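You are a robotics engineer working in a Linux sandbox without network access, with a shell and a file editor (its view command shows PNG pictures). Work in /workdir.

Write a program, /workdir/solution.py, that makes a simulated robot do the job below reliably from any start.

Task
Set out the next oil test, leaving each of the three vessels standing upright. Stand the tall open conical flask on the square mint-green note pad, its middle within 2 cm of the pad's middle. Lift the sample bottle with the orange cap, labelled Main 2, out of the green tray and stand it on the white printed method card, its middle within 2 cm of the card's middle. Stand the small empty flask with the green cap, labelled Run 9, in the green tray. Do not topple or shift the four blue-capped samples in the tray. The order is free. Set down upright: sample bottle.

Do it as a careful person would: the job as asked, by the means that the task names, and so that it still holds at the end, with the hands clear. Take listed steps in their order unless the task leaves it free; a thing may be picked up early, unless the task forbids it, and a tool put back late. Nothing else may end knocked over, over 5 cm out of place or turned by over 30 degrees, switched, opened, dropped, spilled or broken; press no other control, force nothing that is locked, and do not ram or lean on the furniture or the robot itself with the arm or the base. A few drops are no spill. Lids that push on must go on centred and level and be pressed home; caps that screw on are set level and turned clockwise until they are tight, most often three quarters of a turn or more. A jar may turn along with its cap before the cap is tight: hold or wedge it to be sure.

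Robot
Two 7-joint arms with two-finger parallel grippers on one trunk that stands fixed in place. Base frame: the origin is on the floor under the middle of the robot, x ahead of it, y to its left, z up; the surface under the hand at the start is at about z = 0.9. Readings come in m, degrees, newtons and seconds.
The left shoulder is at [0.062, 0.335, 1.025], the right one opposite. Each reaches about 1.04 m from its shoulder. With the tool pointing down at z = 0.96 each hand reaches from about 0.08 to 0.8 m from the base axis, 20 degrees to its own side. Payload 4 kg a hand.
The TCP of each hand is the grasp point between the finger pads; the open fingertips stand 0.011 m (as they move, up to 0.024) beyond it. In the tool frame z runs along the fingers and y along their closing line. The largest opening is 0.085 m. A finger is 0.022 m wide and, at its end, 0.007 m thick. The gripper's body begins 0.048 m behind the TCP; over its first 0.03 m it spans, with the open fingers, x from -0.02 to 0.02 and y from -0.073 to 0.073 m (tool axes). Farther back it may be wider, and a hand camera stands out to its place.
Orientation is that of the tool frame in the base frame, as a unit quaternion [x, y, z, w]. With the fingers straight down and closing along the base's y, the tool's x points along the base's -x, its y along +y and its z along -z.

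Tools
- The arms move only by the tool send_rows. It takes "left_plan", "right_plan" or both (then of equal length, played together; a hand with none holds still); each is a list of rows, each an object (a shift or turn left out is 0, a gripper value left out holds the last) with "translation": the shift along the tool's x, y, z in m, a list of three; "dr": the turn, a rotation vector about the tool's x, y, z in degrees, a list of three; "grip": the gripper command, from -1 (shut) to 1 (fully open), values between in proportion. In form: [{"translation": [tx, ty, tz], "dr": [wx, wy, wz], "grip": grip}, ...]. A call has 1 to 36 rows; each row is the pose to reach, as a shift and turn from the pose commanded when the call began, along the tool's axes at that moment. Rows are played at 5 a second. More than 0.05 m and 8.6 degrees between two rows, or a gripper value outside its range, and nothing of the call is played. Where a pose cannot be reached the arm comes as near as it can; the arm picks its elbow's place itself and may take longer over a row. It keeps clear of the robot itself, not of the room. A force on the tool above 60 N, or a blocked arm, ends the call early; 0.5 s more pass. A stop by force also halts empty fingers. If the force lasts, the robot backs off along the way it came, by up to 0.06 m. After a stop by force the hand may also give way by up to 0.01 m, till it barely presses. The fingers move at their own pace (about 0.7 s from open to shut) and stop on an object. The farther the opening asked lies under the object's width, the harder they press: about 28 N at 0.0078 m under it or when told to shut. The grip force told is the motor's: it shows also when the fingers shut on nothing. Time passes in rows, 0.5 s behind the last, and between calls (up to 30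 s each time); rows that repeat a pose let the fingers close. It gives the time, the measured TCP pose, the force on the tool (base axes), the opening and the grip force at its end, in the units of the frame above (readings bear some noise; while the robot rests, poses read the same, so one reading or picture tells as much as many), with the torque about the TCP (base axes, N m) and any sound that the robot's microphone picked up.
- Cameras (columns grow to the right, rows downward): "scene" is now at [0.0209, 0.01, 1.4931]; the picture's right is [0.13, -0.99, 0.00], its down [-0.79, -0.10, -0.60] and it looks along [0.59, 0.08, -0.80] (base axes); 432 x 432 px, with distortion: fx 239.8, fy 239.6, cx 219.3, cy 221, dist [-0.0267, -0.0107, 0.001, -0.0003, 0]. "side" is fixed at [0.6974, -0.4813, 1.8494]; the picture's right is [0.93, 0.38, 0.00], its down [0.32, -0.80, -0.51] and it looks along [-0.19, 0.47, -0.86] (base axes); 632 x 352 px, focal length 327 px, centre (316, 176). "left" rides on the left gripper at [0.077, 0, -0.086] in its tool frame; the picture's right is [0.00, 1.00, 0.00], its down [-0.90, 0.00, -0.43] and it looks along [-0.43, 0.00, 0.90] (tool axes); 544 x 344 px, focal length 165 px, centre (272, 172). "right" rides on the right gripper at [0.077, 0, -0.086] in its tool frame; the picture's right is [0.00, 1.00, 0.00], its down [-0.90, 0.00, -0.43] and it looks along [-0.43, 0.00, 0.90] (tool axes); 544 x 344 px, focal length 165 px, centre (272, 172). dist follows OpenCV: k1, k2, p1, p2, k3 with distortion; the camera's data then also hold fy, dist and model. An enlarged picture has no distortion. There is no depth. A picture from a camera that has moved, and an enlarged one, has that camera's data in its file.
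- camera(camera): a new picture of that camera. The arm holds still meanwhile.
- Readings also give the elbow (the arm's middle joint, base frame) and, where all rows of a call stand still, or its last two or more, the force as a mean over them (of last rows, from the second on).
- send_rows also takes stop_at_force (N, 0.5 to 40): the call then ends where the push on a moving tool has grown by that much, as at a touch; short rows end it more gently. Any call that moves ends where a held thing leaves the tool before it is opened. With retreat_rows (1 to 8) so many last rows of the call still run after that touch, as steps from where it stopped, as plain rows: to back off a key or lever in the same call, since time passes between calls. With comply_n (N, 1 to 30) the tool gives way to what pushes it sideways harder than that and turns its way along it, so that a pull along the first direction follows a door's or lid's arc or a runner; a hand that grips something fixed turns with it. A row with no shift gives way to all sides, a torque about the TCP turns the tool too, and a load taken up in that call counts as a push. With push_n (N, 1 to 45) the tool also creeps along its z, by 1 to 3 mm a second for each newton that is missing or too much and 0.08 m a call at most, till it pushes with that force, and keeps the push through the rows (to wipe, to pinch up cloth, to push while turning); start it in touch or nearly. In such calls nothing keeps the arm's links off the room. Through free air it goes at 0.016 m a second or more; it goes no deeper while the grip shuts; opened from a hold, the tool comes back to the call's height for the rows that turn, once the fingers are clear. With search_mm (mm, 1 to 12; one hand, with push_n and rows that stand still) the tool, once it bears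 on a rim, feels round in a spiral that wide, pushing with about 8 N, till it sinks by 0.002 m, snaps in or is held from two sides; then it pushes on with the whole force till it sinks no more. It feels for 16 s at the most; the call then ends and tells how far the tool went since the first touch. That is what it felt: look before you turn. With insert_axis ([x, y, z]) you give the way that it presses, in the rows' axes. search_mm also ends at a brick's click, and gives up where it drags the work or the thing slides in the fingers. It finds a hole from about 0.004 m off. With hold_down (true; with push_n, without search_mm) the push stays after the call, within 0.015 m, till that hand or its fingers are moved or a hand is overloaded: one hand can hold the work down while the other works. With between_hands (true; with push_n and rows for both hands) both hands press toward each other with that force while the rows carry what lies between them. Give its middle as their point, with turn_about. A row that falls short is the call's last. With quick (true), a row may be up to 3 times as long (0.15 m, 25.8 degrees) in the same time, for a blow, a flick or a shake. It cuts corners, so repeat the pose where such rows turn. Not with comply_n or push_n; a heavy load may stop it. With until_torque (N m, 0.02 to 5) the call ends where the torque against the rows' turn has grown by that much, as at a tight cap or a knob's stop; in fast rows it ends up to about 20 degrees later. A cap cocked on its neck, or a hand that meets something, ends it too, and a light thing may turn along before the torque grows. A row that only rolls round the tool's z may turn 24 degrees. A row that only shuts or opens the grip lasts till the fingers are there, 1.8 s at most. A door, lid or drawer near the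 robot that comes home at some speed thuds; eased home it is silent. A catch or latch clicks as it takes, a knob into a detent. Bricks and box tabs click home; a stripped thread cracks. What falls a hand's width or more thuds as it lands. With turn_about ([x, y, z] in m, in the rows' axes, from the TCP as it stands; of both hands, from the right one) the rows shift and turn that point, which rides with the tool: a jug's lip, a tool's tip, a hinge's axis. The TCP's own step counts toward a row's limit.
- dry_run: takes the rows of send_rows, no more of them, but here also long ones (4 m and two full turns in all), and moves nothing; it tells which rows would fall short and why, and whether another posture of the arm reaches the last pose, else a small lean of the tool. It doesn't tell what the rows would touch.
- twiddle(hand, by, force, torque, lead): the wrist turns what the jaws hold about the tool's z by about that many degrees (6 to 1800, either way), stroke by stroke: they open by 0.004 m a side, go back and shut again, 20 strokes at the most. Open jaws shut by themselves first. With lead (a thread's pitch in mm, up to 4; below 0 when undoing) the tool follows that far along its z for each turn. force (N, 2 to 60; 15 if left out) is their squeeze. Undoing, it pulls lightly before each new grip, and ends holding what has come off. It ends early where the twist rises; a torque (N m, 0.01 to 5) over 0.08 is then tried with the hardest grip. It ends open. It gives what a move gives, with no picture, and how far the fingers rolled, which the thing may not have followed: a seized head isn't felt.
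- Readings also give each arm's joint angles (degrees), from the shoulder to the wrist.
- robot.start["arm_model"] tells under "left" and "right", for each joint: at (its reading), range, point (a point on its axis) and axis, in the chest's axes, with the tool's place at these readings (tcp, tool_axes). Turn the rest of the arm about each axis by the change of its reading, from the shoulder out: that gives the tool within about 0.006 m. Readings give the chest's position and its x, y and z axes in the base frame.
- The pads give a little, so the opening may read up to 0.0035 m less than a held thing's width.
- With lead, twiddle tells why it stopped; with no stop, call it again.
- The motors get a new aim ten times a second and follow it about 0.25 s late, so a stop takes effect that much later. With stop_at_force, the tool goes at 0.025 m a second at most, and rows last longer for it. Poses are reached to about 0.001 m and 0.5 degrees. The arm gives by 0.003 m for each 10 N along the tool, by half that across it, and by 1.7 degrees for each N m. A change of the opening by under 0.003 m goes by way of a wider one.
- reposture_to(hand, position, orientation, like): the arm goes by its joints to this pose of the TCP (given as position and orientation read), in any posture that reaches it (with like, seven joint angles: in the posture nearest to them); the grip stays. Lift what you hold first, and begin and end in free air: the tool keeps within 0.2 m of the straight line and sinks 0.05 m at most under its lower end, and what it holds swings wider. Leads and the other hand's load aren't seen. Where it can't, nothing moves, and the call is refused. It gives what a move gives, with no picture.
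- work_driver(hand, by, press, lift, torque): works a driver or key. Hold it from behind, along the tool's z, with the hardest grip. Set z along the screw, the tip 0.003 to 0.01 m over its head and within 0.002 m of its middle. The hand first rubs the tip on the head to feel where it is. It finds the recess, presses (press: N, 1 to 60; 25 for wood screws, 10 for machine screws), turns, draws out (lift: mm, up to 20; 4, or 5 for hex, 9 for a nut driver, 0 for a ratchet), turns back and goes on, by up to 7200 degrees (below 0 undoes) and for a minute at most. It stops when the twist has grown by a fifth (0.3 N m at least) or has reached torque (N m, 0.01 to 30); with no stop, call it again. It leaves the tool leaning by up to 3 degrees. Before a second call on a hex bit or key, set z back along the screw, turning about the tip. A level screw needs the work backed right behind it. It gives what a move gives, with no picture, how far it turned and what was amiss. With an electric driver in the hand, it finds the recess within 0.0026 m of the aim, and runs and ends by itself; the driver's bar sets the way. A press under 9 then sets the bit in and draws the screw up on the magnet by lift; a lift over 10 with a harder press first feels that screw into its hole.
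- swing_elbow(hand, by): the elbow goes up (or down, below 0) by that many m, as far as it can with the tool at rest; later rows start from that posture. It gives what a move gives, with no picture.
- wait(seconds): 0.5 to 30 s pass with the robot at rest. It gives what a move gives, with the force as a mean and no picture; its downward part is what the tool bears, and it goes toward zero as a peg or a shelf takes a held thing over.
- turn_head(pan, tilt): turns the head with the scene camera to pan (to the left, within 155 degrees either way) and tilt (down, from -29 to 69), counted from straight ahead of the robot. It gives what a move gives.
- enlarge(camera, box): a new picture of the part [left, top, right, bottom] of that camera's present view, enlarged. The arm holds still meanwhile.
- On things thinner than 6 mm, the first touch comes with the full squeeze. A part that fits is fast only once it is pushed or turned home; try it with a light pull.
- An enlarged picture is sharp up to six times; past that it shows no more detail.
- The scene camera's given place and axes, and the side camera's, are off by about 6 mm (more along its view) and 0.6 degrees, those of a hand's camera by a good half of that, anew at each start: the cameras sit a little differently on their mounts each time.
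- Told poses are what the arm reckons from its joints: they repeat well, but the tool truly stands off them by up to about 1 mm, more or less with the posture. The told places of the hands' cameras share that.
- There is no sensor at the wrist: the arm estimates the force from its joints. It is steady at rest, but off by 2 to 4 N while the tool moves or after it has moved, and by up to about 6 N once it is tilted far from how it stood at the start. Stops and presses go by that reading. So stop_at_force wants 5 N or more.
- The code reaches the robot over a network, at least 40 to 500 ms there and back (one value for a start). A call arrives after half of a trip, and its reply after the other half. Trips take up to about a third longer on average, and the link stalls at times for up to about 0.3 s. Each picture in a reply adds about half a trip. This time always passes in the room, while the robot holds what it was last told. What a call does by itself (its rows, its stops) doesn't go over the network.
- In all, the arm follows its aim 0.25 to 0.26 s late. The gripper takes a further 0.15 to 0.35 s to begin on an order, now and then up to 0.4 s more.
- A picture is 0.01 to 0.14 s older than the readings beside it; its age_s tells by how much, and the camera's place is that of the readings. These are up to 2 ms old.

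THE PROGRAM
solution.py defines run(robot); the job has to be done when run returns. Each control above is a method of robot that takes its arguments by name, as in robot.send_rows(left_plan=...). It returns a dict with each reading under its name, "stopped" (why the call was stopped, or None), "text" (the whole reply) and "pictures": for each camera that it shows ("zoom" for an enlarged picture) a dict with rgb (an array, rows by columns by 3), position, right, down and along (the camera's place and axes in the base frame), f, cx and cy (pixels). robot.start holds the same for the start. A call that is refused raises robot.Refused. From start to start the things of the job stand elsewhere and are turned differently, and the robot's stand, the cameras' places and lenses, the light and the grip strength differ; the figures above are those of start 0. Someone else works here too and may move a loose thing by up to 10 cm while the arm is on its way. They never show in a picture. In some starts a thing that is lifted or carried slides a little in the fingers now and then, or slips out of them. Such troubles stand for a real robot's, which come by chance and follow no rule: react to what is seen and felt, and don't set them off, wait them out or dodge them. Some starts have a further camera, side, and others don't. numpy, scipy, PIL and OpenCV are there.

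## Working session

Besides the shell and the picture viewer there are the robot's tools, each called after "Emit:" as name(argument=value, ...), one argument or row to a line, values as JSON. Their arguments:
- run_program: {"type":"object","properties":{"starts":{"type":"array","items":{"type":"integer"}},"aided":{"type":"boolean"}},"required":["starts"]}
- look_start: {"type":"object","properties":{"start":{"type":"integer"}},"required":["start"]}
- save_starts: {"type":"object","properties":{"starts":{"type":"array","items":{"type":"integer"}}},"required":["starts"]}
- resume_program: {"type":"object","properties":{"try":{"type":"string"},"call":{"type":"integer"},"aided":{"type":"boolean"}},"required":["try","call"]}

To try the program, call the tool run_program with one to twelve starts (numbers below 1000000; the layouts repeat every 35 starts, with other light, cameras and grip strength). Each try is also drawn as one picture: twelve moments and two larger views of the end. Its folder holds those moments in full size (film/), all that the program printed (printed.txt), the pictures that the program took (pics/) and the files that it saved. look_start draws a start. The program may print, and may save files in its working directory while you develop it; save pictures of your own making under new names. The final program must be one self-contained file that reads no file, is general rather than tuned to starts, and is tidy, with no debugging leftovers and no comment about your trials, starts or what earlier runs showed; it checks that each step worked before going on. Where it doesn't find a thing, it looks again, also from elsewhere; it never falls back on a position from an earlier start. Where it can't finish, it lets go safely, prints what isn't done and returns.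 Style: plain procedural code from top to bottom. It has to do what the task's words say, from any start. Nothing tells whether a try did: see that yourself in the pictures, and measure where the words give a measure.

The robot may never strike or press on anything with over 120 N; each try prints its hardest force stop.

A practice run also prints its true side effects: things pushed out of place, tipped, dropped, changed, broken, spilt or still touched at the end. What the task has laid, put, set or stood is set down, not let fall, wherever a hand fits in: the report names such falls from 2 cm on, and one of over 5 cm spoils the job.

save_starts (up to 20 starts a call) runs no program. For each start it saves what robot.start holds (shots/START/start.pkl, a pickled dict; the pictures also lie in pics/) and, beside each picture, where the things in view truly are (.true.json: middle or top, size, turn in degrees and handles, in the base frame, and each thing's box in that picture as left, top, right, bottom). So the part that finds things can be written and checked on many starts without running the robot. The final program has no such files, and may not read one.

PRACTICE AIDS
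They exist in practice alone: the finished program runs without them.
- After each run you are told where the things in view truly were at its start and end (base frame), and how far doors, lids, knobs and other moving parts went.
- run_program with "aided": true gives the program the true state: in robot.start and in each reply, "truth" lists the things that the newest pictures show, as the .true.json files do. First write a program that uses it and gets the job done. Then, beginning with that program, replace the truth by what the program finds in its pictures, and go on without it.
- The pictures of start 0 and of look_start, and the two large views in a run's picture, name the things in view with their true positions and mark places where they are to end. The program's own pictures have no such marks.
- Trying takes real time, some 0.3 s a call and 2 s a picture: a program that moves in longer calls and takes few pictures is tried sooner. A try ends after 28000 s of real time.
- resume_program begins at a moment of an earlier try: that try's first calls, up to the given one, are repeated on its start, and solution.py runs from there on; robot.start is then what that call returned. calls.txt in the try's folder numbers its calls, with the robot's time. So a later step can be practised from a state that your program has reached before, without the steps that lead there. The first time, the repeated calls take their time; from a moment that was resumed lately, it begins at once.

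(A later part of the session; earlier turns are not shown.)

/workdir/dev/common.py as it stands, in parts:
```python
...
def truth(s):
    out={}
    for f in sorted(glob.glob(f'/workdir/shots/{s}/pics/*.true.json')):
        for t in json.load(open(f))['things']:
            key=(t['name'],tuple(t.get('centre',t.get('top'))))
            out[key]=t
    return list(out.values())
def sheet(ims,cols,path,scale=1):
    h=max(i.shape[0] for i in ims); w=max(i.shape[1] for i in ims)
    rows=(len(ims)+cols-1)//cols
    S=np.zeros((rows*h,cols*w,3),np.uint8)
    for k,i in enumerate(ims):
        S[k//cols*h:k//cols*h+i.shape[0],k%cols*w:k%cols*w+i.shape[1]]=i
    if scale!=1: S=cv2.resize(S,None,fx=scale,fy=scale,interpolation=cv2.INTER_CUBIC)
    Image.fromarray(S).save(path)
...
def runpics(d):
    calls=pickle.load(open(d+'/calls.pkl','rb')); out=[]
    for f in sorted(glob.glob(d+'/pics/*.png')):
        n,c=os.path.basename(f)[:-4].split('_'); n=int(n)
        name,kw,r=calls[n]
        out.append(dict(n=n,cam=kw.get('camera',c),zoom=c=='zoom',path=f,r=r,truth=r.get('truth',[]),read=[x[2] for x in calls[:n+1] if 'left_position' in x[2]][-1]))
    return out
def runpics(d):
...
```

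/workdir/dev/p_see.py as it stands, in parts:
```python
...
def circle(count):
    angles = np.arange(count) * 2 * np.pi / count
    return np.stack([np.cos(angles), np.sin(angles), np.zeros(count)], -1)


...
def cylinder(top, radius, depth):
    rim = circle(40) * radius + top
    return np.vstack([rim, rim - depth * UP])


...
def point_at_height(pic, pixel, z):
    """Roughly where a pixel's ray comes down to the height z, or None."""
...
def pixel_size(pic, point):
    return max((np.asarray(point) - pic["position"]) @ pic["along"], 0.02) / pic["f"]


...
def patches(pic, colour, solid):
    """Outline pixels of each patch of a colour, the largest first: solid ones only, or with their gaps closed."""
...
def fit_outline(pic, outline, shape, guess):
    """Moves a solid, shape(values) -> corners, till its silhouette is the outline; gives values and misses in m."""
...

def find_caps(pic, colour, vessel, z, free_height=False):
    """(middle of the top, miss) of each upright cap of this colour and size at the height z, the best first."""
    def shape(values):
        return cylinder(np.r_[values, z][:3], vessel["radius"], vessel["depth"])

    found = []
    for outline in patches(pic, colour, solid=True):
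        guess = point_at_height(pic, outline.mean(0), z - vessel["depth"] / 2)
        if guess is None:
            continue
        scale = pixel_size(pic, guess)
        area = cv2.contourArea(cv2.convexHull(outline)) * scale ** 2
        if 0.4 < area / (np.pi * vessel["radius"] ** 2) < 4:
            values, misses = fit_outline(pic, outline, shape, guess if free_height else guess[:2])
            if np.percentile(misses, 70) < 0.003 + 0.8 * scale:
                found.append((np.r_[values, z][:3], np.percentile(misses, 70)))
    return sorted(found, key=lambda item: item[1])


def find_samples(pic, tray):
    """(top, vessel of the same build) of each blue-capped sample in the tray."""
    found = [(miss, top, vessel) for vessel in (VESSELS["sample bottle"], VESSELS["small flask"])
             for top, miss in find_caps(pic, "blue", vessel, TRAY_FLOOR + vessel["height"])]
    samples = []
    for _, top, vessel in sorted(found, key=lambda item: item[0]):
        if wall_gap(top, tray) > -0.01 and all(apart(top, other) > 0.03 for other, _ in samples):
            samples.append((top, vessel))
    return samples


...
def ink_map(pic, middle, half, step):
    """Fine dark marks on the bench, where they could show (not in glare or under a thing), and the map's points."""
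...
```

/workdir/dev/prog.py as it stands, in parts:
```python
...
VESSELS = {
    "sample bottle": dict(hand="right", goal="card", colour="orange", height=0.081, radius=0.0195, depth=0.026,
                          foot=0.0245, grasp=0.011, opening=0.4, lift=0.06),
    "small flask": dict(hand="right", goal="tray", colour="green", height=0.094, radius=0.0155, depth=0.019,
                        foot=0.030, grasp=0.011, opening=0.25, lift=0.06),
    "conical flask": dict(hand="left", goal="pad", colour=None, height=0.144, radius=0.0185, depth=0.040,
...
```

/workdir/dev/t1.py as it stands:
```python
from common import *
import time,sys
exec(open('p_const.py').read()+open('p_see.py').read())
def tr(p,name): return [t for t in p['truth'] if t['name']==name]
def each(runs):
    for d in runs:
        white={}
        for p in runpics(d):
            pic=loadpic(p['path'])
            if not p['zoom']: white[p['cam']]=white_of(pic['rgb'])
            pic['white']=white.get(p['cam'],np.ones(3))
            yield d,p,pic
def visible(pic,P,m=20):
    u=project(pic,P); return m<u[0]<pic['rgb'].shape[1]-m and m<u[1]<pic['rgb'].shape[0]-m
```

View /workdir/view/a.png

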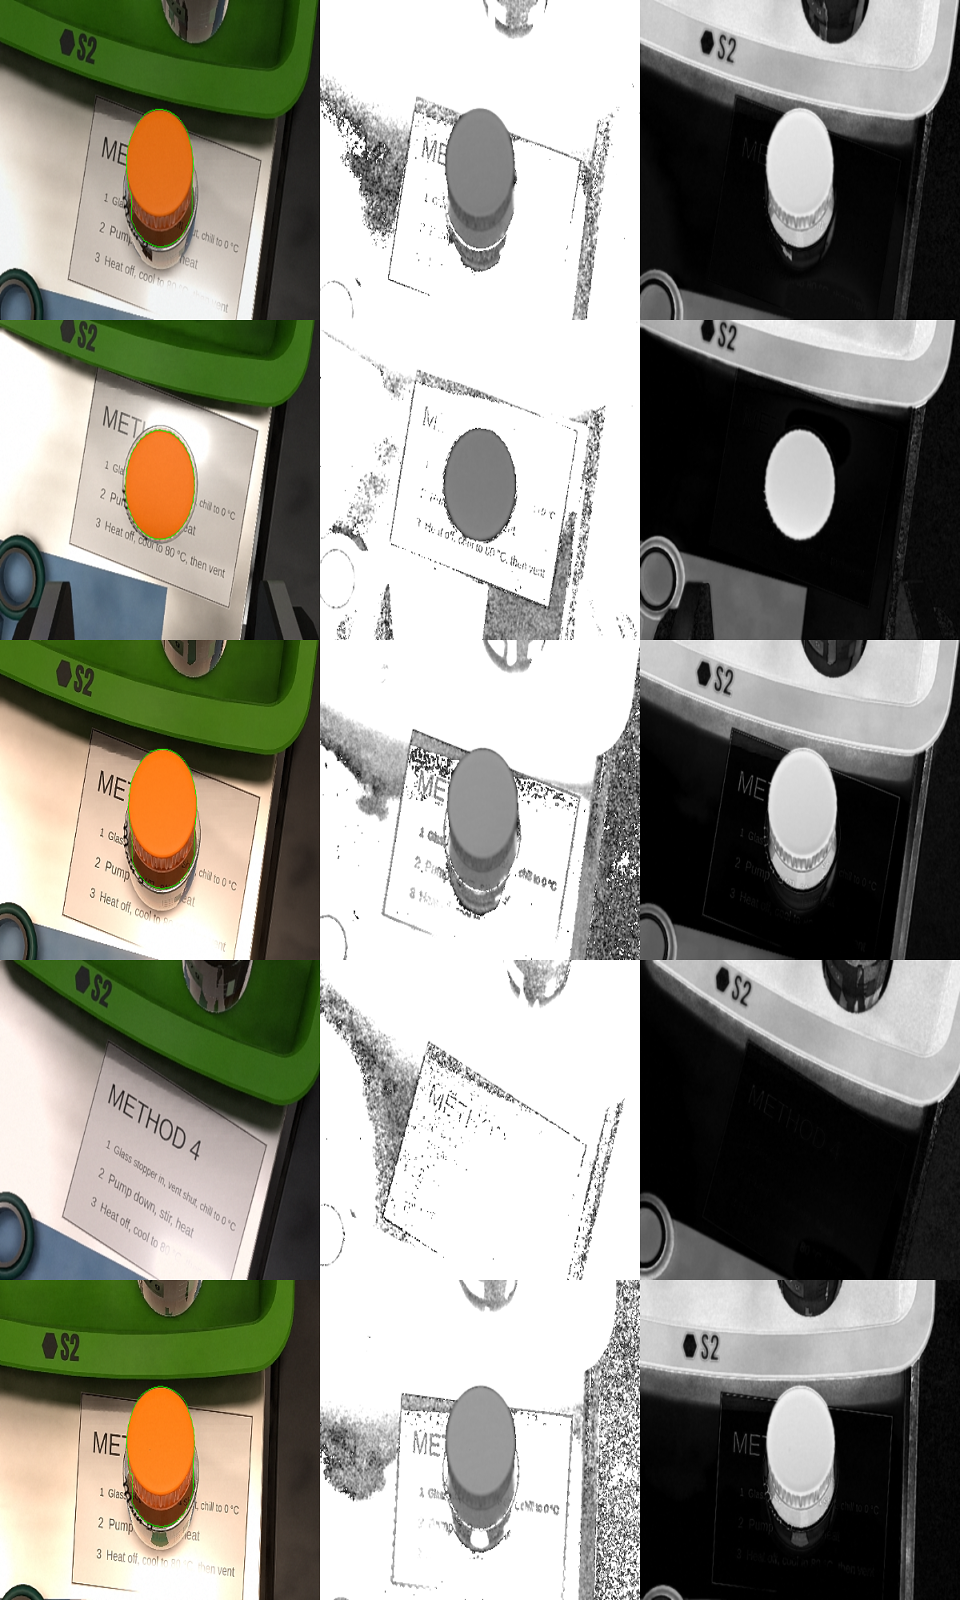

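```bash
cd /workdir/runs; for s in 0 1 5 7; do echo == $s; grep -E '^#[0-9]+ (sample bottle|small flask|conical flask):|inspect_goal|set_out|Not done|All three' 007_start$s/log.txt | cut -c1-110 | awk '{k=$2$3$4; if(k!=p)print; else n++; p=k}'; done; cat /workdir/dev/t5.py
```

```text
== 0
#23 inspect_goal  sample bottle 0 -> [0.638, -0.214, 0.981] 
#233 set_out  sample bottle -> False 
#242 inspect_goal  small flask 0 -> [0.855, -0.116, 0.997] 
#291 set_out  small flask -> True 
#303 inspect_goal  conical flask 0 -> [0.425, 0.161, 1.052] 
#343 set_out  conical flask -> True 
#350 inspect_goal  conical flask 0 -> None 
#350 set_out  conical flask -> True 
#362 inspect_goal  small flask 0 -> None 
#362 set_out  small flask -> True 
#369 inspect_goal  sample bottle 0 -> [0.64, -0.222, 0.981] 
#579 set_out  sample bottle -> False 
#580 Not done: the sample bottle does not stand at the card.
== 1
#41 sample bottle: the card is not to be seen
#69 inspect_goal  sample bottle 1 -> [0.636, -0.214, 0.981] 
#125 sample bottle: the card is not to be seen
#164 inspect_goal  sample bottle 3 -> [0.636, -0.214, 0.981] 
#220 sample bottle: the card is not to be seen
#252 set_out  sample bottle -> False 
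#261 inspect_goal  small flask 0 -> [0.857, -0.114, 0.997] 
#311 set_out  small flask -> True 
#323 inspect_goal  conical flask 0 -> [0.289, -0.012, 1.052] 
#374 set_out  conical flask -> True 
#381 inspect_goal  conical flask 0 -> None 
#381 set_out  conical flask -> True 
#393 inspect_goal  small flask 0 -> None 
#393 set_out  small flask -> True 
#423 sample bottle: the card is not to be seen
#493 inspect_goal  sample bottle 3 -> [0.636, -0.212, 0.981] 
#549 sample bottle: the card is not to be seen
#557 inspect_goal  sample bottle 4 -> [0.64, -0.214, 0.981] 
#573 sample bottle: it slipped out of the fingers
#604 sample bottle: the card is not to be seen
#605 set_out  sample bottle -> False 
#606 Not done: the sample bottle does not stand at the card.
== 5
#26 inspect_goal  sample bottle 0 -> [0.74, -0.216, 0.981] 
#42 sample bottle: it slipped out of the fingers
#50 inspect_goal  sample bottle 1 -> [0.74, -0.214, 0.981] 
#101 sample bottle: it slipped out of the fingers
#109 inspect_goal  sample bottle 2 -> [0.74, -0.216, 0.981] 
#125 sample bottle: it slipped out of the fingers
#133 inspect_goal  sample bottle 3 -> [0.748, -0.236, 0.981] 
#210 set_out  sample bottle -> False 
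#219 inspect_goal  small flask 0 -> [0.962, -0.115, 0.997] 
#261 set_out  small flask -> True 
#273 inspect_goal  conical flask 0 -> [0.437, -0.092, 1.052] 
#325 set_out  conical flask -> True 
#332 inspect_goal  conical flask 0 -> None 
#332 set_out  conical flask -> True 
#344 inspect_goal  small flask 0 -> None 
#344 set_out  small flask -> True 
#351 inspect_goal  sample bottle 0 -> [0.748, -0.24, 0.981] 
#561 set_out  sample bottle -> False 
#562 Not done: the sample bottle does not stand at the card.
== 7
#26 inspect_goal  sample bottle 0 -> [0.638, -0.314, 0.981] 
#280 set_out  sample bottle -> False 
#289 inspect_goal  small flask 0 -> [0.862, -0.215, 0.997] 
#338 set_out  small flask -> True 
#350 inspect_goal  conical flask 0 -> [0.302, -0.154, 1.052] 
#397 set_out  conical flask -> True 
#404 inspect_goal  conical flask 0 -> None 
#404 set_out  conical flask -> True 
#416 inspect_goal  small flask 0 -> None 
#416 set_out  small flask -> True 
#431 inspect_goal  sample bottle 0 -> [0.64, -0.314, 0.981] 
#673 set_out  sample bottle -> False 
#674 Not done: the sample bottle does not stand at the card.
exec(open('t1.py').read())
# caps and pad against truth
import collections
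st=collections.defaultdict(list)
for d in sorted(glob.glob('../runs/005_*')):
    s=int(d.split('start')[1]); card=np.array([t for t in truth(s) if t['name']=='method card'][0]['centre']); tray=card+[0.169,0.045,0.003]
    blue=[tray+d for d in ([-0.063,-0.046,0.039],[-0.045,0.005,0.039],[-0.027,0.074,0.046],[0.038,-0.018,0.046])]
    T=[]
    for _,p,pic in each([d]):
        if p['truth']: T=p['truth']
        for nm,ves,up in (('sample bottle','sample bottle',0.042),('sample flask','small flask',0.0485)):
            V=VESSELS[ves]
            c=[np.array(t['centre']) for t in T if t['name']==nm and not any(np.linalg.norm(np.array(t['centre'])-b)<0.01 for b in blue)]
            if not c or p['cam']=='left': continue
            top=c[0]+[0,0,up]
            if not visible(pic,top): continue
            dist=np.linalg.norm(pic['position']-top)
            f=find_caps(pic,V['colour'],V,top[2])
            near='held' if dist<0.14 else 'near' if dist<0.26 else 'far'
            e=None if not f else np.round((f[0][0]-top)*1e3,1)
            g=find_caps(pic,V['colour'],V,top[2],True) if near!='far' else []
            e2=None if not g else np.round((g[0][0]-top)*1e3,1)
            st[ves,p['cam'],near,p['zoom']].append((s,p['n'],e,e2,len(f)))
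for k,v in sorted(st.items()):
    E=np.array([x[2] for x in v if x[2] is not None]); E2=np.array([x[3] for x in v if x[3] is not None])
    print(k,len(v),'miss',[(x[0],x[1]) for x in v if x[2] is None],'multi',[(x[0],x[1]) for x in v if x[4]>1])
    if len(E): print('   fixed mean',E.mean(0).round(1),'sd',E.std(0).round(1),'max',np.abs(E).max(0))
    if len(E2): print('   free',len(E2),'mean',E2.mean(0).round(1),'sd',E2.std(0).round(1),'max',np.abs(E2).max(0))
```

```bash
cd /workdir/runs; sed -n 1,60p 007_start1/log.txt | cut -c1-150; echo; sed -n 14,130p 007_start5/log.txt | grep -v 'look  right card' | cut -c1-190
```

```text
#1   follow left t 2.1 2 [0.4, 0.065, 1.19] err [-0.3, -0.3, -0.4] 0.1  [27, 18, -18, 59, 6, 103, 138] w 0.0853
#3   follow right t 9.1 2 [0.299, -0.229, 1.19] err [-0.5, -0.5, -0.5] 0.0  [64, -10, 32, 87, 5, 101, 149] w 0.0853
#9 look  scene tray [0.781, -0.159, -0.004] 0.020 -> [0.779, -0.159, 0.01] 
#9 look  scene tray (0.550,0.000) 0.500 -> [0.779, -0.159, 0.01] 
#10   follow right t 23.8 1 [0.661, -0.188, 1.16] err [0.3, -0.1, -0.4] 0.3  [-16, 37, -66, 58, 44, 80, -23] w 0.0853
#14 look  right tray [0.804, -0.17, 0.005] 0.020 -> [0.804, -0.17, 0.005] 
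#14 look  right tray [0.779, -0.159, 0.01] 0.130 -> [0.804, -0.17, 0.005] 
#16 find_samples {} [0.804, -0.17, 0.005] -> (([0.843, -0.186, 0.997],{}),([0.778, -0.094, 0.997],{}),([0.741, -0.214, 0.984],{}),([0.759, -0.163, 0.9
#17   follow right t 28.6 1 [0.54, -0.259, 1.16] err [-0.3, 0.1, -0.5] 0.5  [-50, 20, -82, 84, 29, 69, -22] w 0.0853
#19 find_card {} [0.66, -0.24, 0.9] 0.130 -> ([0.682, -0.182, 0.9],0.491) 
#21 find_card {} [0.682, -0.182, 0.9] 0.020 -> ([0.682, -0.182, 0.9],0.574) 
#21 look  right card [0.682, -0.182, 0.9] 0.020 -> None 
#21 look  right card [0.66, -0.24] 0.130 -> None 
#22   follow right t 33.8 1 [0.303, -0.271, 1.16] err [-0.0, 0.9, 1.7] 0.4  [-101, 34, -153, 108, 30, 82, -38] w 0.0853
#24 find_card {} [0.42, -0.24, 0.9] 0.130 -> ([0.456, -0.306, 0.9],0.398) 
#26 find_card {} [0.456, -0.306, 0.9] 0.020 -> ([0.436, -0.302, 0.9],0.269) 
#26 look  right card [0.456, -0.306, 0.9] 0.020 -> None 
#26 look  right card [0.42, -0.24] 0.130 -> None 
#27   follow right t 40.1 1 [0.72, -0.255, 1.16] err [-0.9, -0.2, -0.1] 0.3  [-15, 42, -61, 45, 45, 84, -18] w 0.0853
#29 find_card {} [0.84, -0.24, 0.9] 0.130 -> ([0.804, -0.25, 0.9],0.357) 
#31 find_card {} [0.804, -0.25, 0.9] 0.020 -> ([0.802, -0.242, 0.9],0.338) 
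#31 look  right card [0.804, -0.25, 0.9] 0.020 -> None 
#31 look  right card [0.84, -0.24] 0.130 -> None 
#32   follow right t 46.2 1 [0.36, -0.129, 1.16] err [1.2, 0.2, -2.0] 0.7  [-73, 20, -129, 100, 26, 70, -24] w 0.0853
#34 find_card {} [0.46, -0.06, 0.9] 0.130 -> ([0.424, -0.132, 0.9],0.407) 
#36 find_card {} [0.424, -0.132, 0.9] 0.020 -> ([0.434, -0.138, 0.9],0.238) 
#36 look  right card [0.424, -0.132, 0.9] 0.020 -> None 
#36 look  right card [0.46, -0.06] 0.130 -> None 
#37   follow right t 51.7 1 [0.431, -0.399, 1.16] err [0.1, -0.0, -1.5] 0.6  [-96, 28, -122, 98, 38, 77, -36] w 0.0853
#39 find_card {} [0.55, -0.42, 0.9] 0.130 -> ([0.492, -0.48, 0.9],0.416) 
#41 find_card {} [0.492, -0.48, 0.9] 0.020 -> ([0.492, -0.46, 0.9],0.435) 
#41 look  right card [0.492, -0.48, 0.9] 0.020 -> None 
#41 look  right card [0.55, -0.42] 0.130 -> None 
#41 sample bottle: the card is not to be seen
#43   follow right t 58.0 1 [0.31, -0.291, 1.16] err [-0.5, -0.7, 0.7] 0.3  [-96, 40, -149, 108, 32, 84, -28] w 0.0853
#45 find_card {} [0.42, -0.24, 0.9] 0.130 -> ([0.428, -0.316, 0.9],0.407) 
#47 find_card {} [0.428, -0.316, 0.9] 0.020 -> ([0.428, -0.316, 0.9],0.433) 
#47 look  right card [0.428, -0.316, 0.9] 0.020 -> None 
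#47 look  right card [0.42, -0.24] 0.130 -> None 
#48   follow right t 65.0 1 [0.724, -0.275, 1.16] err [0.2, 2.3, -0.3] 0.3  [-20, 46, -74, 43, 52, 87, -8] w 0.0853
#50 find_card {} [0.84, -0.24, 0.9] 0.130 -> ([0.882, -0.36, 0.9],0.390) 
#52 find_card {} [0.882, -0.36, 0.9] 0.020 -> ([0.882, -0.362, 0.9],0.309) 
#52 look  right card [0.882, -0.36, 0.9] 0.020 -> None 
#52 look  right card [0.84, -0.24] 0.130 -> None 
#53   follow right t 71.8 1 [0.374, -0.145, 1.16] err [0.2, -0.0, -0.3] 0.4  [-62, 29, -124, 99, 31, 74, -18] w 0.0853
#55 find_card {} [0.46, -0.06, 0.9] 0.130 -> ([0.508, 0.07, 0.9],0.405) 
#57 find_card {} [0.508, 0.07, 0.9] 0.020 -> ([0.51, 0.076, 0.9],0.406) 
#57 look  right card [0.508, 0.07, 0.9] 0.020 -> None 
#57 look  right card [0.46, -0.06] 0.130 -> None 
#58   follow right t 77.2 1 [0.429, -0.42, 1.16] err [-1.1, 0.3, 1.6] 0.3  [-93, 37, -124, 97, 43, 81, -29] w 0.0853
#60 find_card {} [0.55, -0.42, 0.9] 0.130 -> ([0.49, -0.48, 0.9],0.405) 
#62 find_card {} [0.49, -0.48, 0.9] 0.020 -> ([0.492, -0.476, 0.9],0.475) 
#62 look  right card [0.49, -0.48, 0.9] 0.020 -> None 
#62 look  right card [0.55, -0.42] 0.130 -> None 
#63   follow right t 82.2 1 [0.545, -0.28, 1.16] err [0.1, -0.4, -1.6] 0.6  [-53, 35, -99, 82, 44, 78, -21] w 0.0853
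#65 find_card {} [0.66, -0.24, 0.9] 0.130 -> ([0.636, -0.214, 0.9],0.516) 
#67 find_card {} [0.636, -0.214, 0.9] 0.020 -> ([0.636, -0.214, 0.9],0.644) 
#67 look  right card [0.636, -0.214, 0.9] 0.020 -> [0.636, -0.214, 0.9] 
#67 look  right card [0.66, -0.24] 0.130 -> [0.636, -0.214, 0.9] 
#69 look  right sample bottle [0.636, -0.214, 0.9] 0.020 -> None 

#22   follow right t 30.7 1 [0.621, -0.237, 1.16] err [0.3, 0.6, -0.3] 0.3  [-28, 31, -70, 69, 40, 76, -25] w 0.0852
#24 find_card {} [0.74, -0.216, 0.9] 0.020 -> ([0.74, -0.216, 0.9],0.873) 
#26 look  right sample bottle [0.74, -0.216, 0.9] 0.020 -> None 
#26 inspect_goal  sample bottle 0 -> [0.74, -0.216, 0.981] 
#26 least_lean sample bottle [0.916, -0.248, 0.984] [0.74, -0.216, 0.981] -> 37 
#27   follow right t 34.8 1 [0.868, -0.253, 1.082] err [-0.5, 0.7, 0.6] 0.7  [-9, 56, -58, 36, 55, 66, -17] w 0.0592
#29 look  right sample bottle [0.916, -0.248, 0.984] 0.020 -> [0.915, -0.248, 0.984] 
#30   follow right t 36.8 1 [0.909, -0.248, 1.026] err [0.6, -1.0, 1.5] 0.5  [-5, 63, -55, 29, 56, 62, -15] w 0.0592
#32 look  right sample bottle [0.915, -0.248, 0.984] 0.020 -> [0.914, -0.247, 0.984] 
#33   follow right t 38.5 1 [0.909, -0.248, 1.026] err [0.6, -0.1, -1.3] 0.1  [-5, 63, -55, 28, 56, 63, -14] w 0.0592
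#35 look  right sample bottle [0.914, -0.247, 0.984] 0.020 -> [0.914, -0.247, 0.984] 
#36   follow right t 41.7 1 [0.909, -0.248, 0.981] err [-0.4, -0.3, -0.1] 0.1  [-8, 64, -55, 36, 60, 57, -19] w 0.0592
#38 look  right sample bottle [0.914, -0.247, 0.984] 0.020 -> [0.914, -0.248, 0.984] 
#41 find_sag {} sample bottle [0.915, -0.248, 0.984] -> -0.010 
#42   follow right t 47.2 2 [0.908, -0.248, 1.057] err [0.2, -0.1, -1.3] 0.4 stopped in row 5 (right hand): the held thing left the tool; the comma [-2, 63, -56, 21, 56, 68, -10] w 0.0
#42 sample bottle: it slipped out of the fingers
#44   follow right t 52.0 1 [0.626, -0.257, 1.16] err [0.1, -0.6, 0.7] 0.1  [-34, 33, -75, 68, 37, 76, -11] w 0.0852
#46 find_card {} [0.74, -0.216, 0.9] 0.130 -> ([0.74, -0.214, 0.9],0.825) 
#48 find_card {} [0.74, -0.214, 0.9] 0.020 -> ([0.74, -0.214, 0.9],0.839) 
#50 look  right sample bottle [0.74, -0.214, 0.9] 0.020 -> None 
#50 inspect_goal  sample bottle 1 -> [0.74, -0.214, 0.981] 
#50 least_lean sample bottle [0.915, -0.248, 0.984] [0.74, -0.214, 0.981] -> 37 
#51   follow right t 58.1 1 [0.869, -0.261, 1.082] err [0.3, 0.2, 0.9] 0.2  [-12, 57, -62, 35, 51, 66, -3] w 0.0592
#53 look  right sample bottle [0.915, -0.248, 0.984] 0.020 -> [0.915, -0.255, 0.984] 
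#54   follow right t 60.2 1 [0.909, -0.256, 1.026] err [-1.0, -0.9, -0.5] 0.5  [-8, 64, -59, 26, 52, 64, 1] w 0.0592
#56 look  right sample bottle [0.915, -0.255, 0.984] 0.020 -> [0.914, -0.255, 0.984] 
#57   follow right t 62.5 1 [0.909, -0.256, 1.026] err [1.0, 0.3, -0.7] 0.3  [-8, 65, -60, 25, 52, 64, 2] w 0.0592
#59 look  right sample bottle [0.914, -0.255, 0.984] 0.020 -> [0.914, -0.255, 0.984] 
#60   follow right t 65.9 1 [0.909, -0.256, 0.981] err [-0.5, -0.0, -0.1] 0.3  [-11, 66, -60, 34, 54, 57, -3] w 0.0592
#62 look  right sample bottle [0.914, -0.255, 0.984] 0.020 -> [0.914, -0.255, 0.984] 
#65 find_sag {} sample bottle [0.915, -0.255, 0.984] -> -0.011 
#66   follow right t 70.9 2 [0.909, -0.255, 1.044] err [0.4, -0.7, -1.6] 0.2  [-6, 65, -60, 21, 52, 67, 3] w 0.0384
#68 find_sag {} sample bottle [0.916, -0.256, 1.044] -> -0.009 
#69   follow right t 75.8 14 [0.733, -0.214, 1.046] err [0.1, 0.2, -0.3] 0.2  [-22, 40, -58, 80, 56, 47, -37] w 0.0384
#71 find_sag {} sample bottle [0.74, -0.214, 1.048] -> -0.002 
#73 find_card {} [0.74, -0.214, 0.9] 0.100 -> ([0.738, -0.216, 0.9],0.487) 
#75 find_card {} [0.738, -0.216, 0.9] 0.020 -> ([0.738, -0.216, 0.9],0.481) 
#76   follow right t 82.2 1 [0.733, -0.214, 0.971] err [0.4, 1.3, 7.8] 0.2 stopped in row 3 (right hand): the force on the tool changed by as muc [-20, 43, -52, 86, 62, 38, -45] w 0.0384
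#78   follow right t 85.6 2 [0.692, -0.22, 1.079] err [-0.6, -0.3, 0.4] 0.2  [-27, 34, -62, 84, 51, 48, -36] w 0.0601
#79   follow right t 87.1 1 [0.624, -0.257, 1.16] err [-0.6, 0.9, 0.1] 0.2  [-35, 33, -75, 68, 37, 75, -11] w 0.0848
#81 find_card {} [0.738, -0.216, 0.9] 0.130 -> ([0.74, -0.216, 0.9],0.613) 
#83 find_card {} [0.74, -0.216, 0.9] 0.020 -> ([0.74, -0.216, 0.9],0.608) 
#85 look  right sample bottle [0.74, -0.216, 0.9] 0.020 -> None 
#85 inspect_goal  sample bottle 1 -> [0.74, -0.216, 0.981] 
#85 least_lean sample bottle [0.74, -0.213, 0.981] [0.74, -0.216, 0.981] -> 25 
#86   follow right t 91.3 1 [0.709, -0.224, 1.088] err [0.4, -0.3, -0.5] 0.2  [-21, 44, -66, 61, 45, 72, -13] w 0.0601
#88 look  right sample bottle [0.74, -0.213, 0.981] 0.020 -> [0.74, -0.212, 0.981] 
#89   follow right t 93.2 1 [0.736, -0.214, 1.024] err [-0.1, -0.2, 0.4] 0.3  [-18, 49, -63, 63, 48, 65, -15] w 0.0601
#91 look  right sample bottle [0.74, -0.212, 0.981] 0.020 -> [0.74, -0.212, 0.981] 
#92   follow right t 94.8 1 [0.736, -0.214, 1.024] err [-0.0, -0.3, -0.8] 0.2  [-18, 49, -63, 63, 49, 65, -15] w 0.0601
#94 look  right sample bottle [0.74, -0.212, 0.981] 0.020 -> [0.74, -0.212, 0.981] 
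#95   follow right t 98.0 1 [0.736, -0.214, 0.979] err [-0.1, 0.2, -0.7] 0.4  [-19, 51, -60, 69, 51, 58, -18] w 0.0601
#97 look  right sample bottle [0.74, -0.212, 0.981] 0.020 -> [0.74, -0.212, 0.981] 
#100 find_sag {} sample bottle [0.741, -0.214, 0.981] -> -0.007 
#101   follow right t 103.4 2 [0.736, -0.213, 1.044] err [0.8, -0.4, -0.1] 0.4 stopped in row 5 (right hand): the held thing left the tool; the comma [-18, 48, -63, 60, 48, 68, -14] w 0.0
#101 sample bottle: it slipped out of the fingers
#103   follow right t 106.9 1 [0.635, -0.277, 1.16] err [-0.7, -0.4, 0.0] 0.3  [-37, 37, -78, 64, 36, 78, 2] w 0.0848
#105 find_card {} [0.74, -0.216, 0.9] 0.130 -> ([0.74, -0.216, 0.9],0.619) 
#107 find_card {} [0.74, -0.216, 0.9] 0.020 -> ([0.74, -0.216, 0.9],0.586) 
#109 look  right sample bottle [0.74, -0.216, 0.9] 0.020 -> None 
#109 inspect_goal  sample bottle 2 -> [0.74, -0.216, 0.981] 
#109 least_lean sample bottle [0.742, -0.215, 0.981] [0.74, -0.216, 0.981] -> 25 
#110   follow right t 111.1 1 [0.713, -0.232, 1.088] err [0.0, 0.7, -0.4] 0.4  [-23, 47, -70, 58, 44, 74, 0] w 0.0601
#112 look  right sample bottle [0.742, -0.215, 0.981] 0.020 -> [0.741, -0.215, 0.981] 
#113   follow right t 113.2 1 [0.738, -0.217, 1.024] err [-0.0, -0.4, -0.2] 0.3  [-21, 51, -66, 61, 46, 66, -2] w 0.0601
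#115 look  right sample bottle [0.741, -0.215, 0.981] 0.020 -> [0.741, -0.215, 0.981] 
#116   follow right t 114.7 1 [0.738, -0.217, 1.024] err [-0.0, -0.6, 0.1] 0.3  [-21, 51, -66, 61, 46, 66, -2] w 0.0601
#118 look  right sample bottle [0.741, -0.215, 0.981] 0.020 -> [0.741, -0.215, 0.981] 
#119   follow right t 117.9 1 [0.738, -0.217, 0.979] err [0.3, 0.0, -0.2] 0.4  [-22, 54, -65, 66, 49, 62, -5] w 0.0601
#121 look  right sample bottle [0.741, -0.215, 0.981] 0.020 -> [0.741, -0.215, 0.981] 
#124 find_sag {} sample bottle [0.743, -0.217, 0.981] -> -0.008 
#125   follow right t 122.5 2 [0.738, -0.216, 1.044] err [-0.5, -0.1, 0.3] 0.0  [-20, 51, -67, 57, 47, 70, -1] w 0.0
#125 sample bottle: it slipped out of the fingers
#127   follow right t 126.1 1 [0.621, -0.237, 1.16] err [-0.1, 0.4, -0.2] 0.4  [-29, 30, -69, 69, 38, 75, -24] w 0.0852
#129 find_card {} [0.74, -0.216, 0.9] 0.130 -> ([0.748, -0.236, 0.9],0.708) 
#131 find_card {} [0.748, -0.236, 0.9] 0.020 -> ([0.748, -0.236, 0.9],0.627) 
#133 look  right sample bottle [0.748, -0.236, 0.9] 0.020 -> None 
#133 inspect_goal  sample bottle 3 -> [0.748, -0.236, 0.981] 
#133 least_lean sample bottle [0.742, -0.217, 0.981] [0.748, -0.236, 0.981] -> 25 
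#134   follow right t 130.4 1 [0.709, -0.223, 1.088] err [0.6, -0.0, -0.7] 0.2  [-17, 42, -62, 62, 47, 71, -25] w 0.0592
#136 look  right sample bottle [0.742, -0.217, 0.981] 0.020 -> [0.749, -0.238, 0.981] 
#140 look  right sample bottle [0.749, -0.238, 0.981] 0.020 -> [0.749, -0.239, 0.981] 
#140 look  right sample bottle [0.742, -0.217, 0.981] 0.110 -> [0.749, -0.239, 0.981] 
#140 least_lean sample bottle [0.749, -0.239, 0.981] [0.748, -0.236, 0.981] -> 25 
#141   follow right t 133.2 1 [0.716, -0.243, 1.088] err [-0.1, -0.3, 0.3] 0.2  [-19, 42, -61, 61, 46, 71, -24] w 0.0592
#143 look  right sample bottle [0.749, -0.239, 0.981] 0.020 -> [0.749, -0.239, 0.981] 
#144   follow right t 135.1 1 [0.745, -0.239, 1.024] err [-0.0, 0.4, -0.2] 0.2  [-17, 48, -58, 62, 50, 65, -26] w 0.0592
#146 look  right sample bottle [0.749, -0.239, 0.981] 0.020 -> [0.749, -0.239, 0.981] 
#147   follow right t 136.7 1 [0.745, -0.239, 1.024] err [-0.3, -0.7, 0.4] 0.2  [-17, 48, -58, 62, 50, 65, -26] w 0.0592
#149 look  right sample bottle [0.749, -0.239, 0.981] 0.020 -> [0.749, -0.239, 0.981] 
#150   follow right t 139.9 1 [0.745, -0.239, 0.979] err [0.2, -0.1, 0.1] 0.2  [-18, 49, -56, 68, 51, 59, -30] w 0.0592
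#152 look  right sample bottle [0.749, -0.239, 0.981] 0.020 -> [0.748, -0.239, 0.981] 
#155 find_sag {} sample bottle [0.75, -0.241, 0.981] -> -0.009 
#156   follow right t 145.0 2 [0.745, -0.239, 1.045] err [-0.1, 0.0, -0.6] 0.0  [-16, 47, -58, 60, 49, 68, -25] w 0.038
#158 find_sag {} sample bottle [0.749, -0.241, 1.045] -> -0.009 
#159   follow right t 146.7 2 [0.744, -0.234, 1.045] err [0.2, 0.2, 0.7] 0.1  [-16, 47, -58, 60, 49, 68, -25] w 0.038
#161 find_sag {} sample bottle [0.748, -0.236, 1.047] -> -0.010 
#163 find_card {} [0.748, -0.236, 0.9] 0.100 -> ([0.746, -0.238, 0.9],0.575) 
#165 find_card {} [0.746, -0.238, 0.9] 0.020 -> ([0.746, -0.238, 0.9],0.583) 
#166   follow right t 153.1 1 [0.744, -0.234, 0.972] err [0.3, 0.1, 7.6] 0.1 stopped in row 3 (right hand): the force on the tool changed by as muc [-17, 49, -56, 68, 52, 60, -30] w 0.038
#168   follow right t 156.5 2 [0.715, -0.238, 1.088] err [-0.3, -0.3, 0.2] 0.0  [-18, 42, -60, 61, 46, 72, -25] w 0.0595
#169   follow right t 158.0 1 [0.626, -0.255, 1.16] err [-0.6, -0.3, -0.3] 0.5  [-30, 30, -68, 69, 38, 75, -23] w 0.0852
#171 find_card {} [0.746, -0.238, 0.9] 0.130 -> ([0.748, -0.238, 0.9],0.675) 
#173 find_card {} [0.748, -0.238, 0.9] 0.020 -> ([0.748, -0.238, 0.9],0.695) 
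```

```bash
cd /workdir/dev; cat > t9.py <<'E'
from t1 import *
ims=[]
for d,n,m,h in [('007_start1',19,(0.66,-0.24),0.13),('007_start1',65,(0.66,-0.24),0.13),('007_start0',19,(0.66,-0.24),0.13)]:
    d='/workdir/runs/'+d
    for _,p,pic in each([d]):
        if p['n']==n:
            ims.append(pic['rgb'])
            ink,shown,grid=ink_map(pic,np.r_[m,0.9],h+0.08,0.002)
            a=np.stack([255-ink*3000]*3,-1).clip(0,255); a[shown==0]=(100,100,200)
            ims.append(cv2.resize(np.uint8(a),(344,344)))
            print(pic['white'],pic['f'])
            break
sheet(ims,2,'../view/a.png',1.2)
E
python t9.py
```

```text
[1.14121037 0.99203187 0.86896552] 319.3
[1.14248705 0.99147122 0.86761711] 319.3
[1.05128205 1.00468384 0.94463668] 319.3
```

View /workdir/view/a.png

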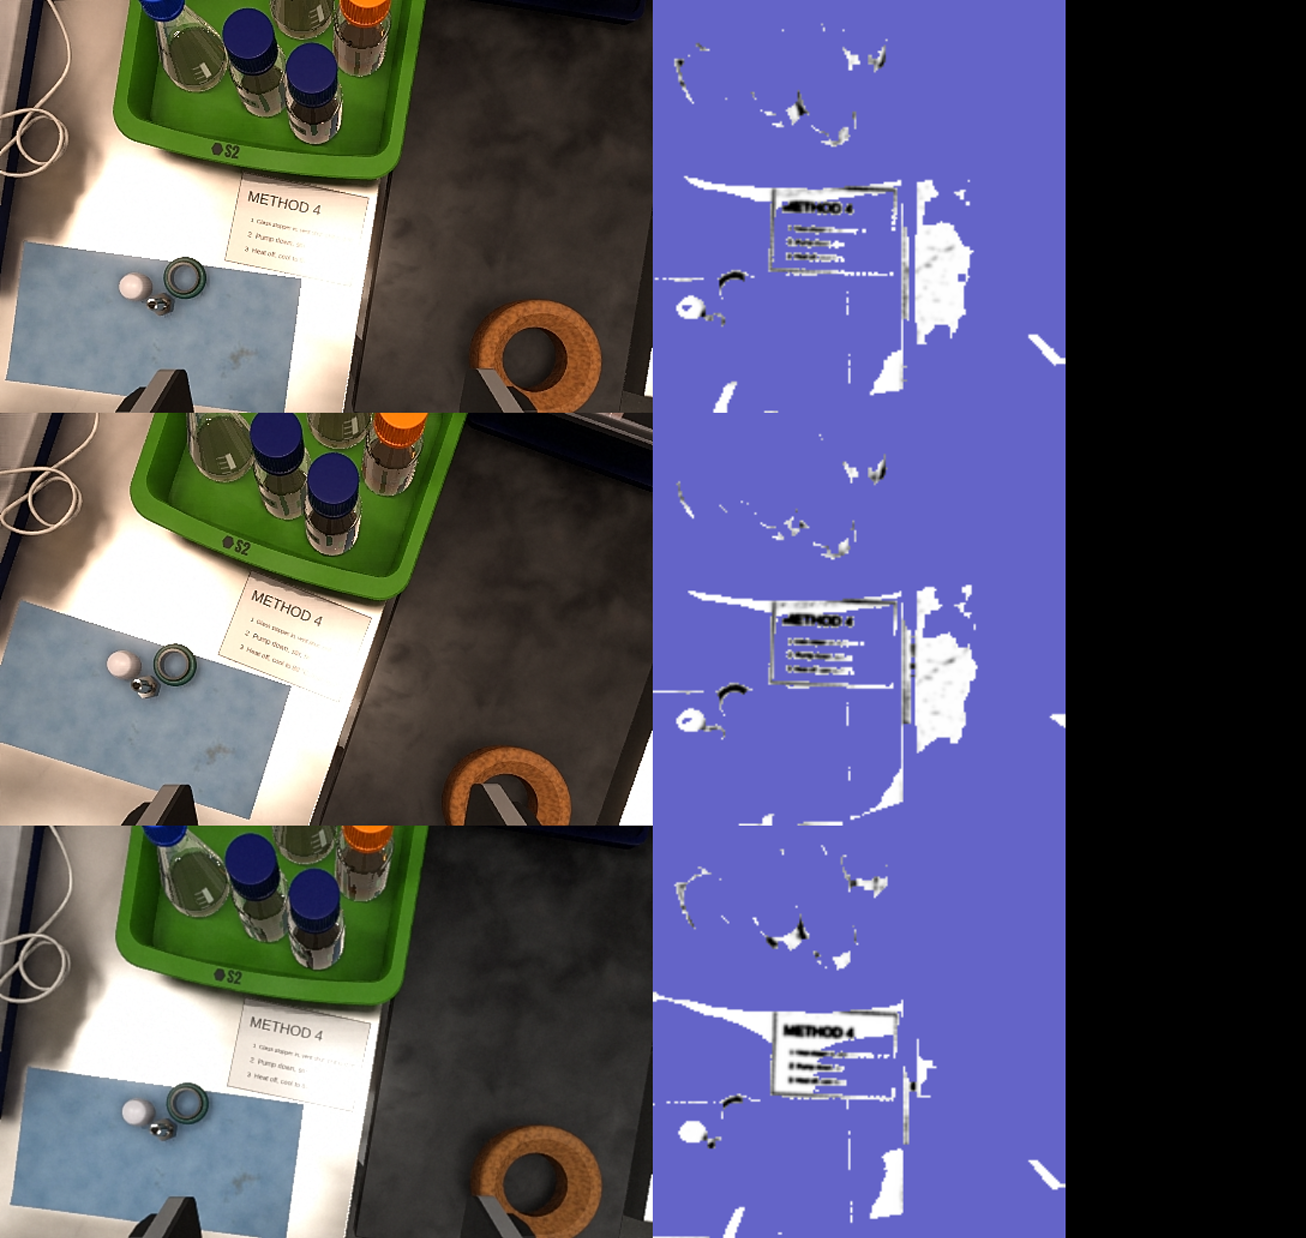

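```bash
cd /workdir/dev; ls; ls ../runs; cat t6.py 2>/dev/null | head -50; grep -n "def \|truth" /dev/null; python - <<'E'
from common import *
P=runpics('/workdir/runs/007_start1')
print(P[10]['truth'][:2]); print(len(P), sum(1 for p in P if p['truth']))
E
```

```text
__pycache__
aided1.py
aided2.py
c1.py
c2.py
common.py
k2.py
kin.py
lib0.py
mk.sh
p_act.py
p_const.py
p_see.py
prog.py
spy.py
t1.py
t10.py
t11.py
t12.py
t2.py
t3.py
t4.py
t5.py
t6.py
t7.py
t8.py
t9.py
trace.py
002_start0
003_start0
004_start0
004_start1
004_start14
004_start2
004_start5
004_start7
005_start1
005_start10
005_start11
005_start3
005_start4
005_start5
005_start6
005_start7
005_start8
005_start9
006_start1
007_start0
007_start1
007_start5
007_start7
exec(open('t1.py').read())
want={1:[77,91,94,95,100,101],4:[83,91,93,96,101,102],8:[3,103,104,106,109,110],9:[93,95,96,98,101,102]}
ims=[]
for s,ns in want.items():
    d=f'../runs/005_start{s}'
    T=truth(s)
    pad=np.array([t for t in T if t['name']=='mint note pad'][0]['centre'])
    for _,p,pic in each([d]):
        if p['n'] not in ns: continue
        u=project(pic,pad); h=0.08/pixel_size(pic,pad); k=140/h
        M=np.array([[k,0,140-k*u[0]],[0,k,140-k*u[1]]])
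        im=cv2.warpAffine(pic['rgb'],M,(280,280),flags=cv2.INTER_CUBIC)
        f=lambda q:(np.c_[q,np.ones(len(q))]@M.T).astype(np.int32)
        for o in blobs(pic,'mint',7): cv2.polylines(im,[f(o)],True,(255,0,255),1)
        cv2.putText(im,f"{s} {p['n']} {p['cam']} {p['zoom']}",(2,12),0,0.45,(255,0,0))
        ims.append(im)
sheet(ims,6,'../view/a.png')
[{'name': 'conical flask', 'centre': [0.288, 0.232, 0.972], 'size': [0.084, 0.084, 0.145], 'yaw': -27.0, 'tilt': 0, 'foot_top_z': [0.9, 1.045]}, {'name': 'mint note pad', 'centre': [0.286, -0.01, 0.904], 'size': [0.076, 0.076, 0.008], 'yaw': -5.0, 'tilt': 0, 'foot_top_z': [0.9, 0.908]}]
450 450
```

```bash
cd /workdir/dev; python - <<'E'
import re
s=open('p_see.py').read()
old=s[s.index('def find_caps('):s.index('def find_samples(')]
new='''def find_caps(pic, colour, vessel, z, free_height=False):
    """(middle of the top, miss) of each upright cap of this colour and size at the height z, the best first.

    The glass under a cap may mirror its colour, so the cap is allowed to look deeper than it is.
    """
    def shape(values):
        return cylinder(np.r_[values[1:], z][:3], vessel["radius"], vessel["depth"] + np.clip(values[0], 0, 0.03))

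    found = []
    for outline in patches(pic, colour, solid=True):
        guess = point_at_height(pic, outline.mean(0), z - vessel["depth"] / 2)
        if guess is None:
            continue
        scale = pixel_size(pic, guess)
        area = cv2.contourArea(cv2.convexHull(outline)) * scale ** 2
        if 0.4 < area / (np.pi * vessel["radius"] ** 2) < 4:
            values, misses = fit_outline(pic, outline, shape, np.r_[0.01, guess if free_height else guess[:2]])
            if np.percentile(misses, 70) < 0.003 + 0.8 * scale:
                found.append((np.r_[values[1:], z][:3], np.percentile(misses, 70)))
    return sorted(found, key=lambda item: item[1])


'''
open('old_caps.py','w').write(old.replace('def find_caps','def find_caps0'))
open('p_see.py','w').write(s.replace(old,new))
E
cat > t5.py <<'E'
exec(open('t1.py').read()); exec(open('old_caps.py').read())
import collections
st=collections.defaultdict(list)
runs=sum([sorted(glob.glob('../runs/'+a)) for a in sys.argv[1:]],[])
for d in runs:
    s=int(d.split('start')[1])%35; card=np.array([t for t in truth(s) if t['name']=='method card'][0]['centre']); tray=card+[0.169,0.045,0.003]
    blue=[tray+d for d in ([-0.063,-0.046,0.039],[-0.045,0.005,0.039],[-0.027,0.074,0.046],[0.038,-0.018,0.046])]
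    for _,p,pic in each([d]):
        T=p['truth']
        if not p['zoom'] and '005' not in d: continue
        if '007' in d and p['n']>130 and p['n']%3: continue
        for nm,ves,up in (('sample bottle','sample bottle',0.042),('sample flask','small flask',0.0485)):
            V=VESSELS[ves]
            c=[np.array(t['centre']) for t in T if t['name']==nm and not any(np.linalg.norm(np.array(t['centre'])-b)<0.01 for b in blue)]
            if not c or p['cam']=='left': continue
            top=c[0]+[0,0,up]
            if not all(visible(pic,top+0.02*q,3) for q in circle(4)): continue
            dist=np.linalg.norm(pic['position']-top)
            near='held' if dist<0.14 else 'near' if dist<0.26 else 'far'
            for ver,fn in (('old',find_caps0),('new',find_caps)):
                f=fn(pic,V['colour'],V,top[2])
                e=None if not f else np.round((f[0][0]-top)*1e3,1)
                g=fn(pic,V['colour'],V,top[2],True) if near=='held' else []
                e2=None if not g else np.round((g[0][0]-top)*1e3,1)
                st[ves,p['cam'],near,ver].append((s,p['n'],e,e2,len(f)))
for k,v in sorted(st.items()):
    E=np.array([x[2] for x in v if x[2] is not None]); E2=np.array([x[3] for x in v if x[3] is not None])
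    print(k,len(v),'miss',sum(x[2] is None for x in v),[(x[0],x[1]) for x in v if x[2] is None][:8],'multi',[(x[0],x[1]) for x in v if x[4]>1][:5])
    if len(E): print('   fixed mean',E.mean(0).round(1),'sd',E.std(0).round(1),'max',np.abs(E).max(0))
    if len(E2): print('   free',len(E2),'mean',E2.mean(0).round(1),'sd',E2.std(0).round(1),'max',np.abs(E2).max(0))
E
time python t5.py '005_*' '007_*'
```

```text
('sample bottle', 'right', 'far', 'new') 150 miss 3 [(1, 118), (1, 447), (1, 534)] multi [(5, 49), (7, 330), (7, 408)]
   fixed mean [ 1.6 -0.9  0. ] sd [2.9 1.4 0. ] max [12.1  5.1  0. ]
('sample bottle', 'right', 'far', 'old') 150 miss 58 [(0, 56), (0, 58), (0, 91), (0, 93), (0, 126), (0, 128), (0, 198), (0, 231)] multi []
   fixed mean [ 1.2 -0.7  0. ] sd [3.7 1.6 0. ] max [12.1  4.5  0. ]
('sample bottle', 'right', 'held', 'new') 188 miss 4 [(11, 36), (1, 516), (5, 41), (7, 645)] multi [(1, 38), (10, 41), (11, 38), (11, 39), (3, 55)]
   fixed mean [ 0.5 -2.2  0. ] sd [ 4.  12.8  0. ] max [ 50.4 173.9   0. ]
   free 188 mean [ 2.  -1.   3.4] sd [1.2 1.7 3.9] max [ 5.2  4.7 13.2]
('sample bottle', 'right', 'held', 'old') 188 miss 4 [(11, 33), (11, 36), (1, 516), (5, 41)] multi [(11, 39), (3, 55), (8, 39)]
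   fixed mean [ 0.7 -2.1  0. ] sd [ 3.1 11.8  0. ] max [ 36.8 160.8   0. ]
   free 188 mean [ 2.5 -1.5  4.4] sd [2.7 9.3 4.4] max [ 28.6 126.3  21.2]
('sample bottle', 'right', 'near', 'new') 148 miss 6 [(11, 63), (3, 79), (5, 64), (6, 63), (8, 63), (9, 63)] multi [(4, 60), (9, 61)]
   fixed mean [ 0.6 -0.8  0. ] sd [1.5 1.8 0. ] max [5.  7.3 0. ]
('sample bottle', 'right', 'near', 'old') 148 miss 6 [(11, 63), (3, 79), (5, 64), (6, 63), (8, 63), (9, 63)] multi []
   fixed mean [ 0.6 -0.7  0. ] sd [1.5 1.8 0. ] max [5.  7.3 0. ]
('sample bottle', 'scene', 'far', 'new') 51 miss 9 [(11, 107), (3, 119), (4, 34), (5, 29), (5, 35), (5, 105), (6, 34), (7, 103)] multi []
   fixed mean [4.8 3.4 0. ] sd [14.1  7.7  0. ] max [31.4 21.5  0. ]
('sample bottle', 'scene', 'far', 'old') 51 miss 8 [(11, 107), (3, 119), (5, 29), (5, 35), (5, 105), (6, 34), (7, 103), (9, 34)] multi []
   fixed mean [3.7 3.4 0. ] sd [14.   7.5  0. ] max [31.4 20.7  0. ]
('small flask', 'right', 'far', 'new') 35 miss 6 [(10, 9), (5, 9), (6, 9), (7, 9), (8, 9), (9, 9)] multi []
   fixed mean [ 0.1 -0.1  0. ] sd [2.5 1.5 0. ] max [6.3 4.3 0. ]
('small flask', 'right', 'far', 'old') 35 miss 6 [(10, 9), (5, 9), (6, 9), (7, 9), (8, 9), (9, 9)] multi []
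   fixed mean [-0.1 -0.2  0. ] sd [2.3 1.5 0. ] max [6.3 4.3 0. ]
('small flask', 'right', 'held', 'new') 108 miss 0 [] multi []
   fixed mean [ 0.8 -0.8  0. ] sd [2. 2. 0.] max [5.8 5.2 0. ]
   free 108 mean [ 0.7 -0.9 -1.2] sd [1.9 1.9 5. ] max [ 4.8  5.3 16.4]
('small flask', 'right', 'held', 'old') 108 miss 0 [] multi []
   fixed mean [ 0.8 -0.9  0. ] sd [2. 2. 0.] max [5.8 5.2 0. ]
   free 108 mean [ 0.7 -0.9 -1.2] sd [1.9 1.9 5. ] max [ 4.8  5.3 16.4]
('small flask', 'right', 'near', 'new') 68 miss 0 [] multi []
   fixed mean [ 0.7 -0.6  0. ] sd [1.9 1.6 0. ] max [5.2 4.9 0. ]
('small flask', 'right', 'near', 'old') 68 miss 0 [] multi []
   fixed mean [ 0.7 -0.6  0. ] sd [1.9 1.6 0. ] max [5.2 4.9 0. ]
('small flask', 'scene', 'far', 'new') 48 miss 8 [(1, 8), (1, 29), (1, 34), (1, 102), (4, 103), (5, 105), (9, 103), (1, 7)] multi []
   fixed mean [4.2 3.3 0. ] sd [9.1 5.8 0. ] max [29.5 19.4  0. ]
('small flask', 'scene', 'far', 'old') 48 miss 8 [(1, 8), (1, 29), (1, 34), (1, 102), (4, 103), (5, 105), (9, 103), (1, 7)] multi []
   fixed mean [4.1 3.3 0. ] sd [8.9 5.8 0. ] max [28.2 19.4  0. ]
real	1m5.159s
user	0m52.998s
sys	0m6.435s
```

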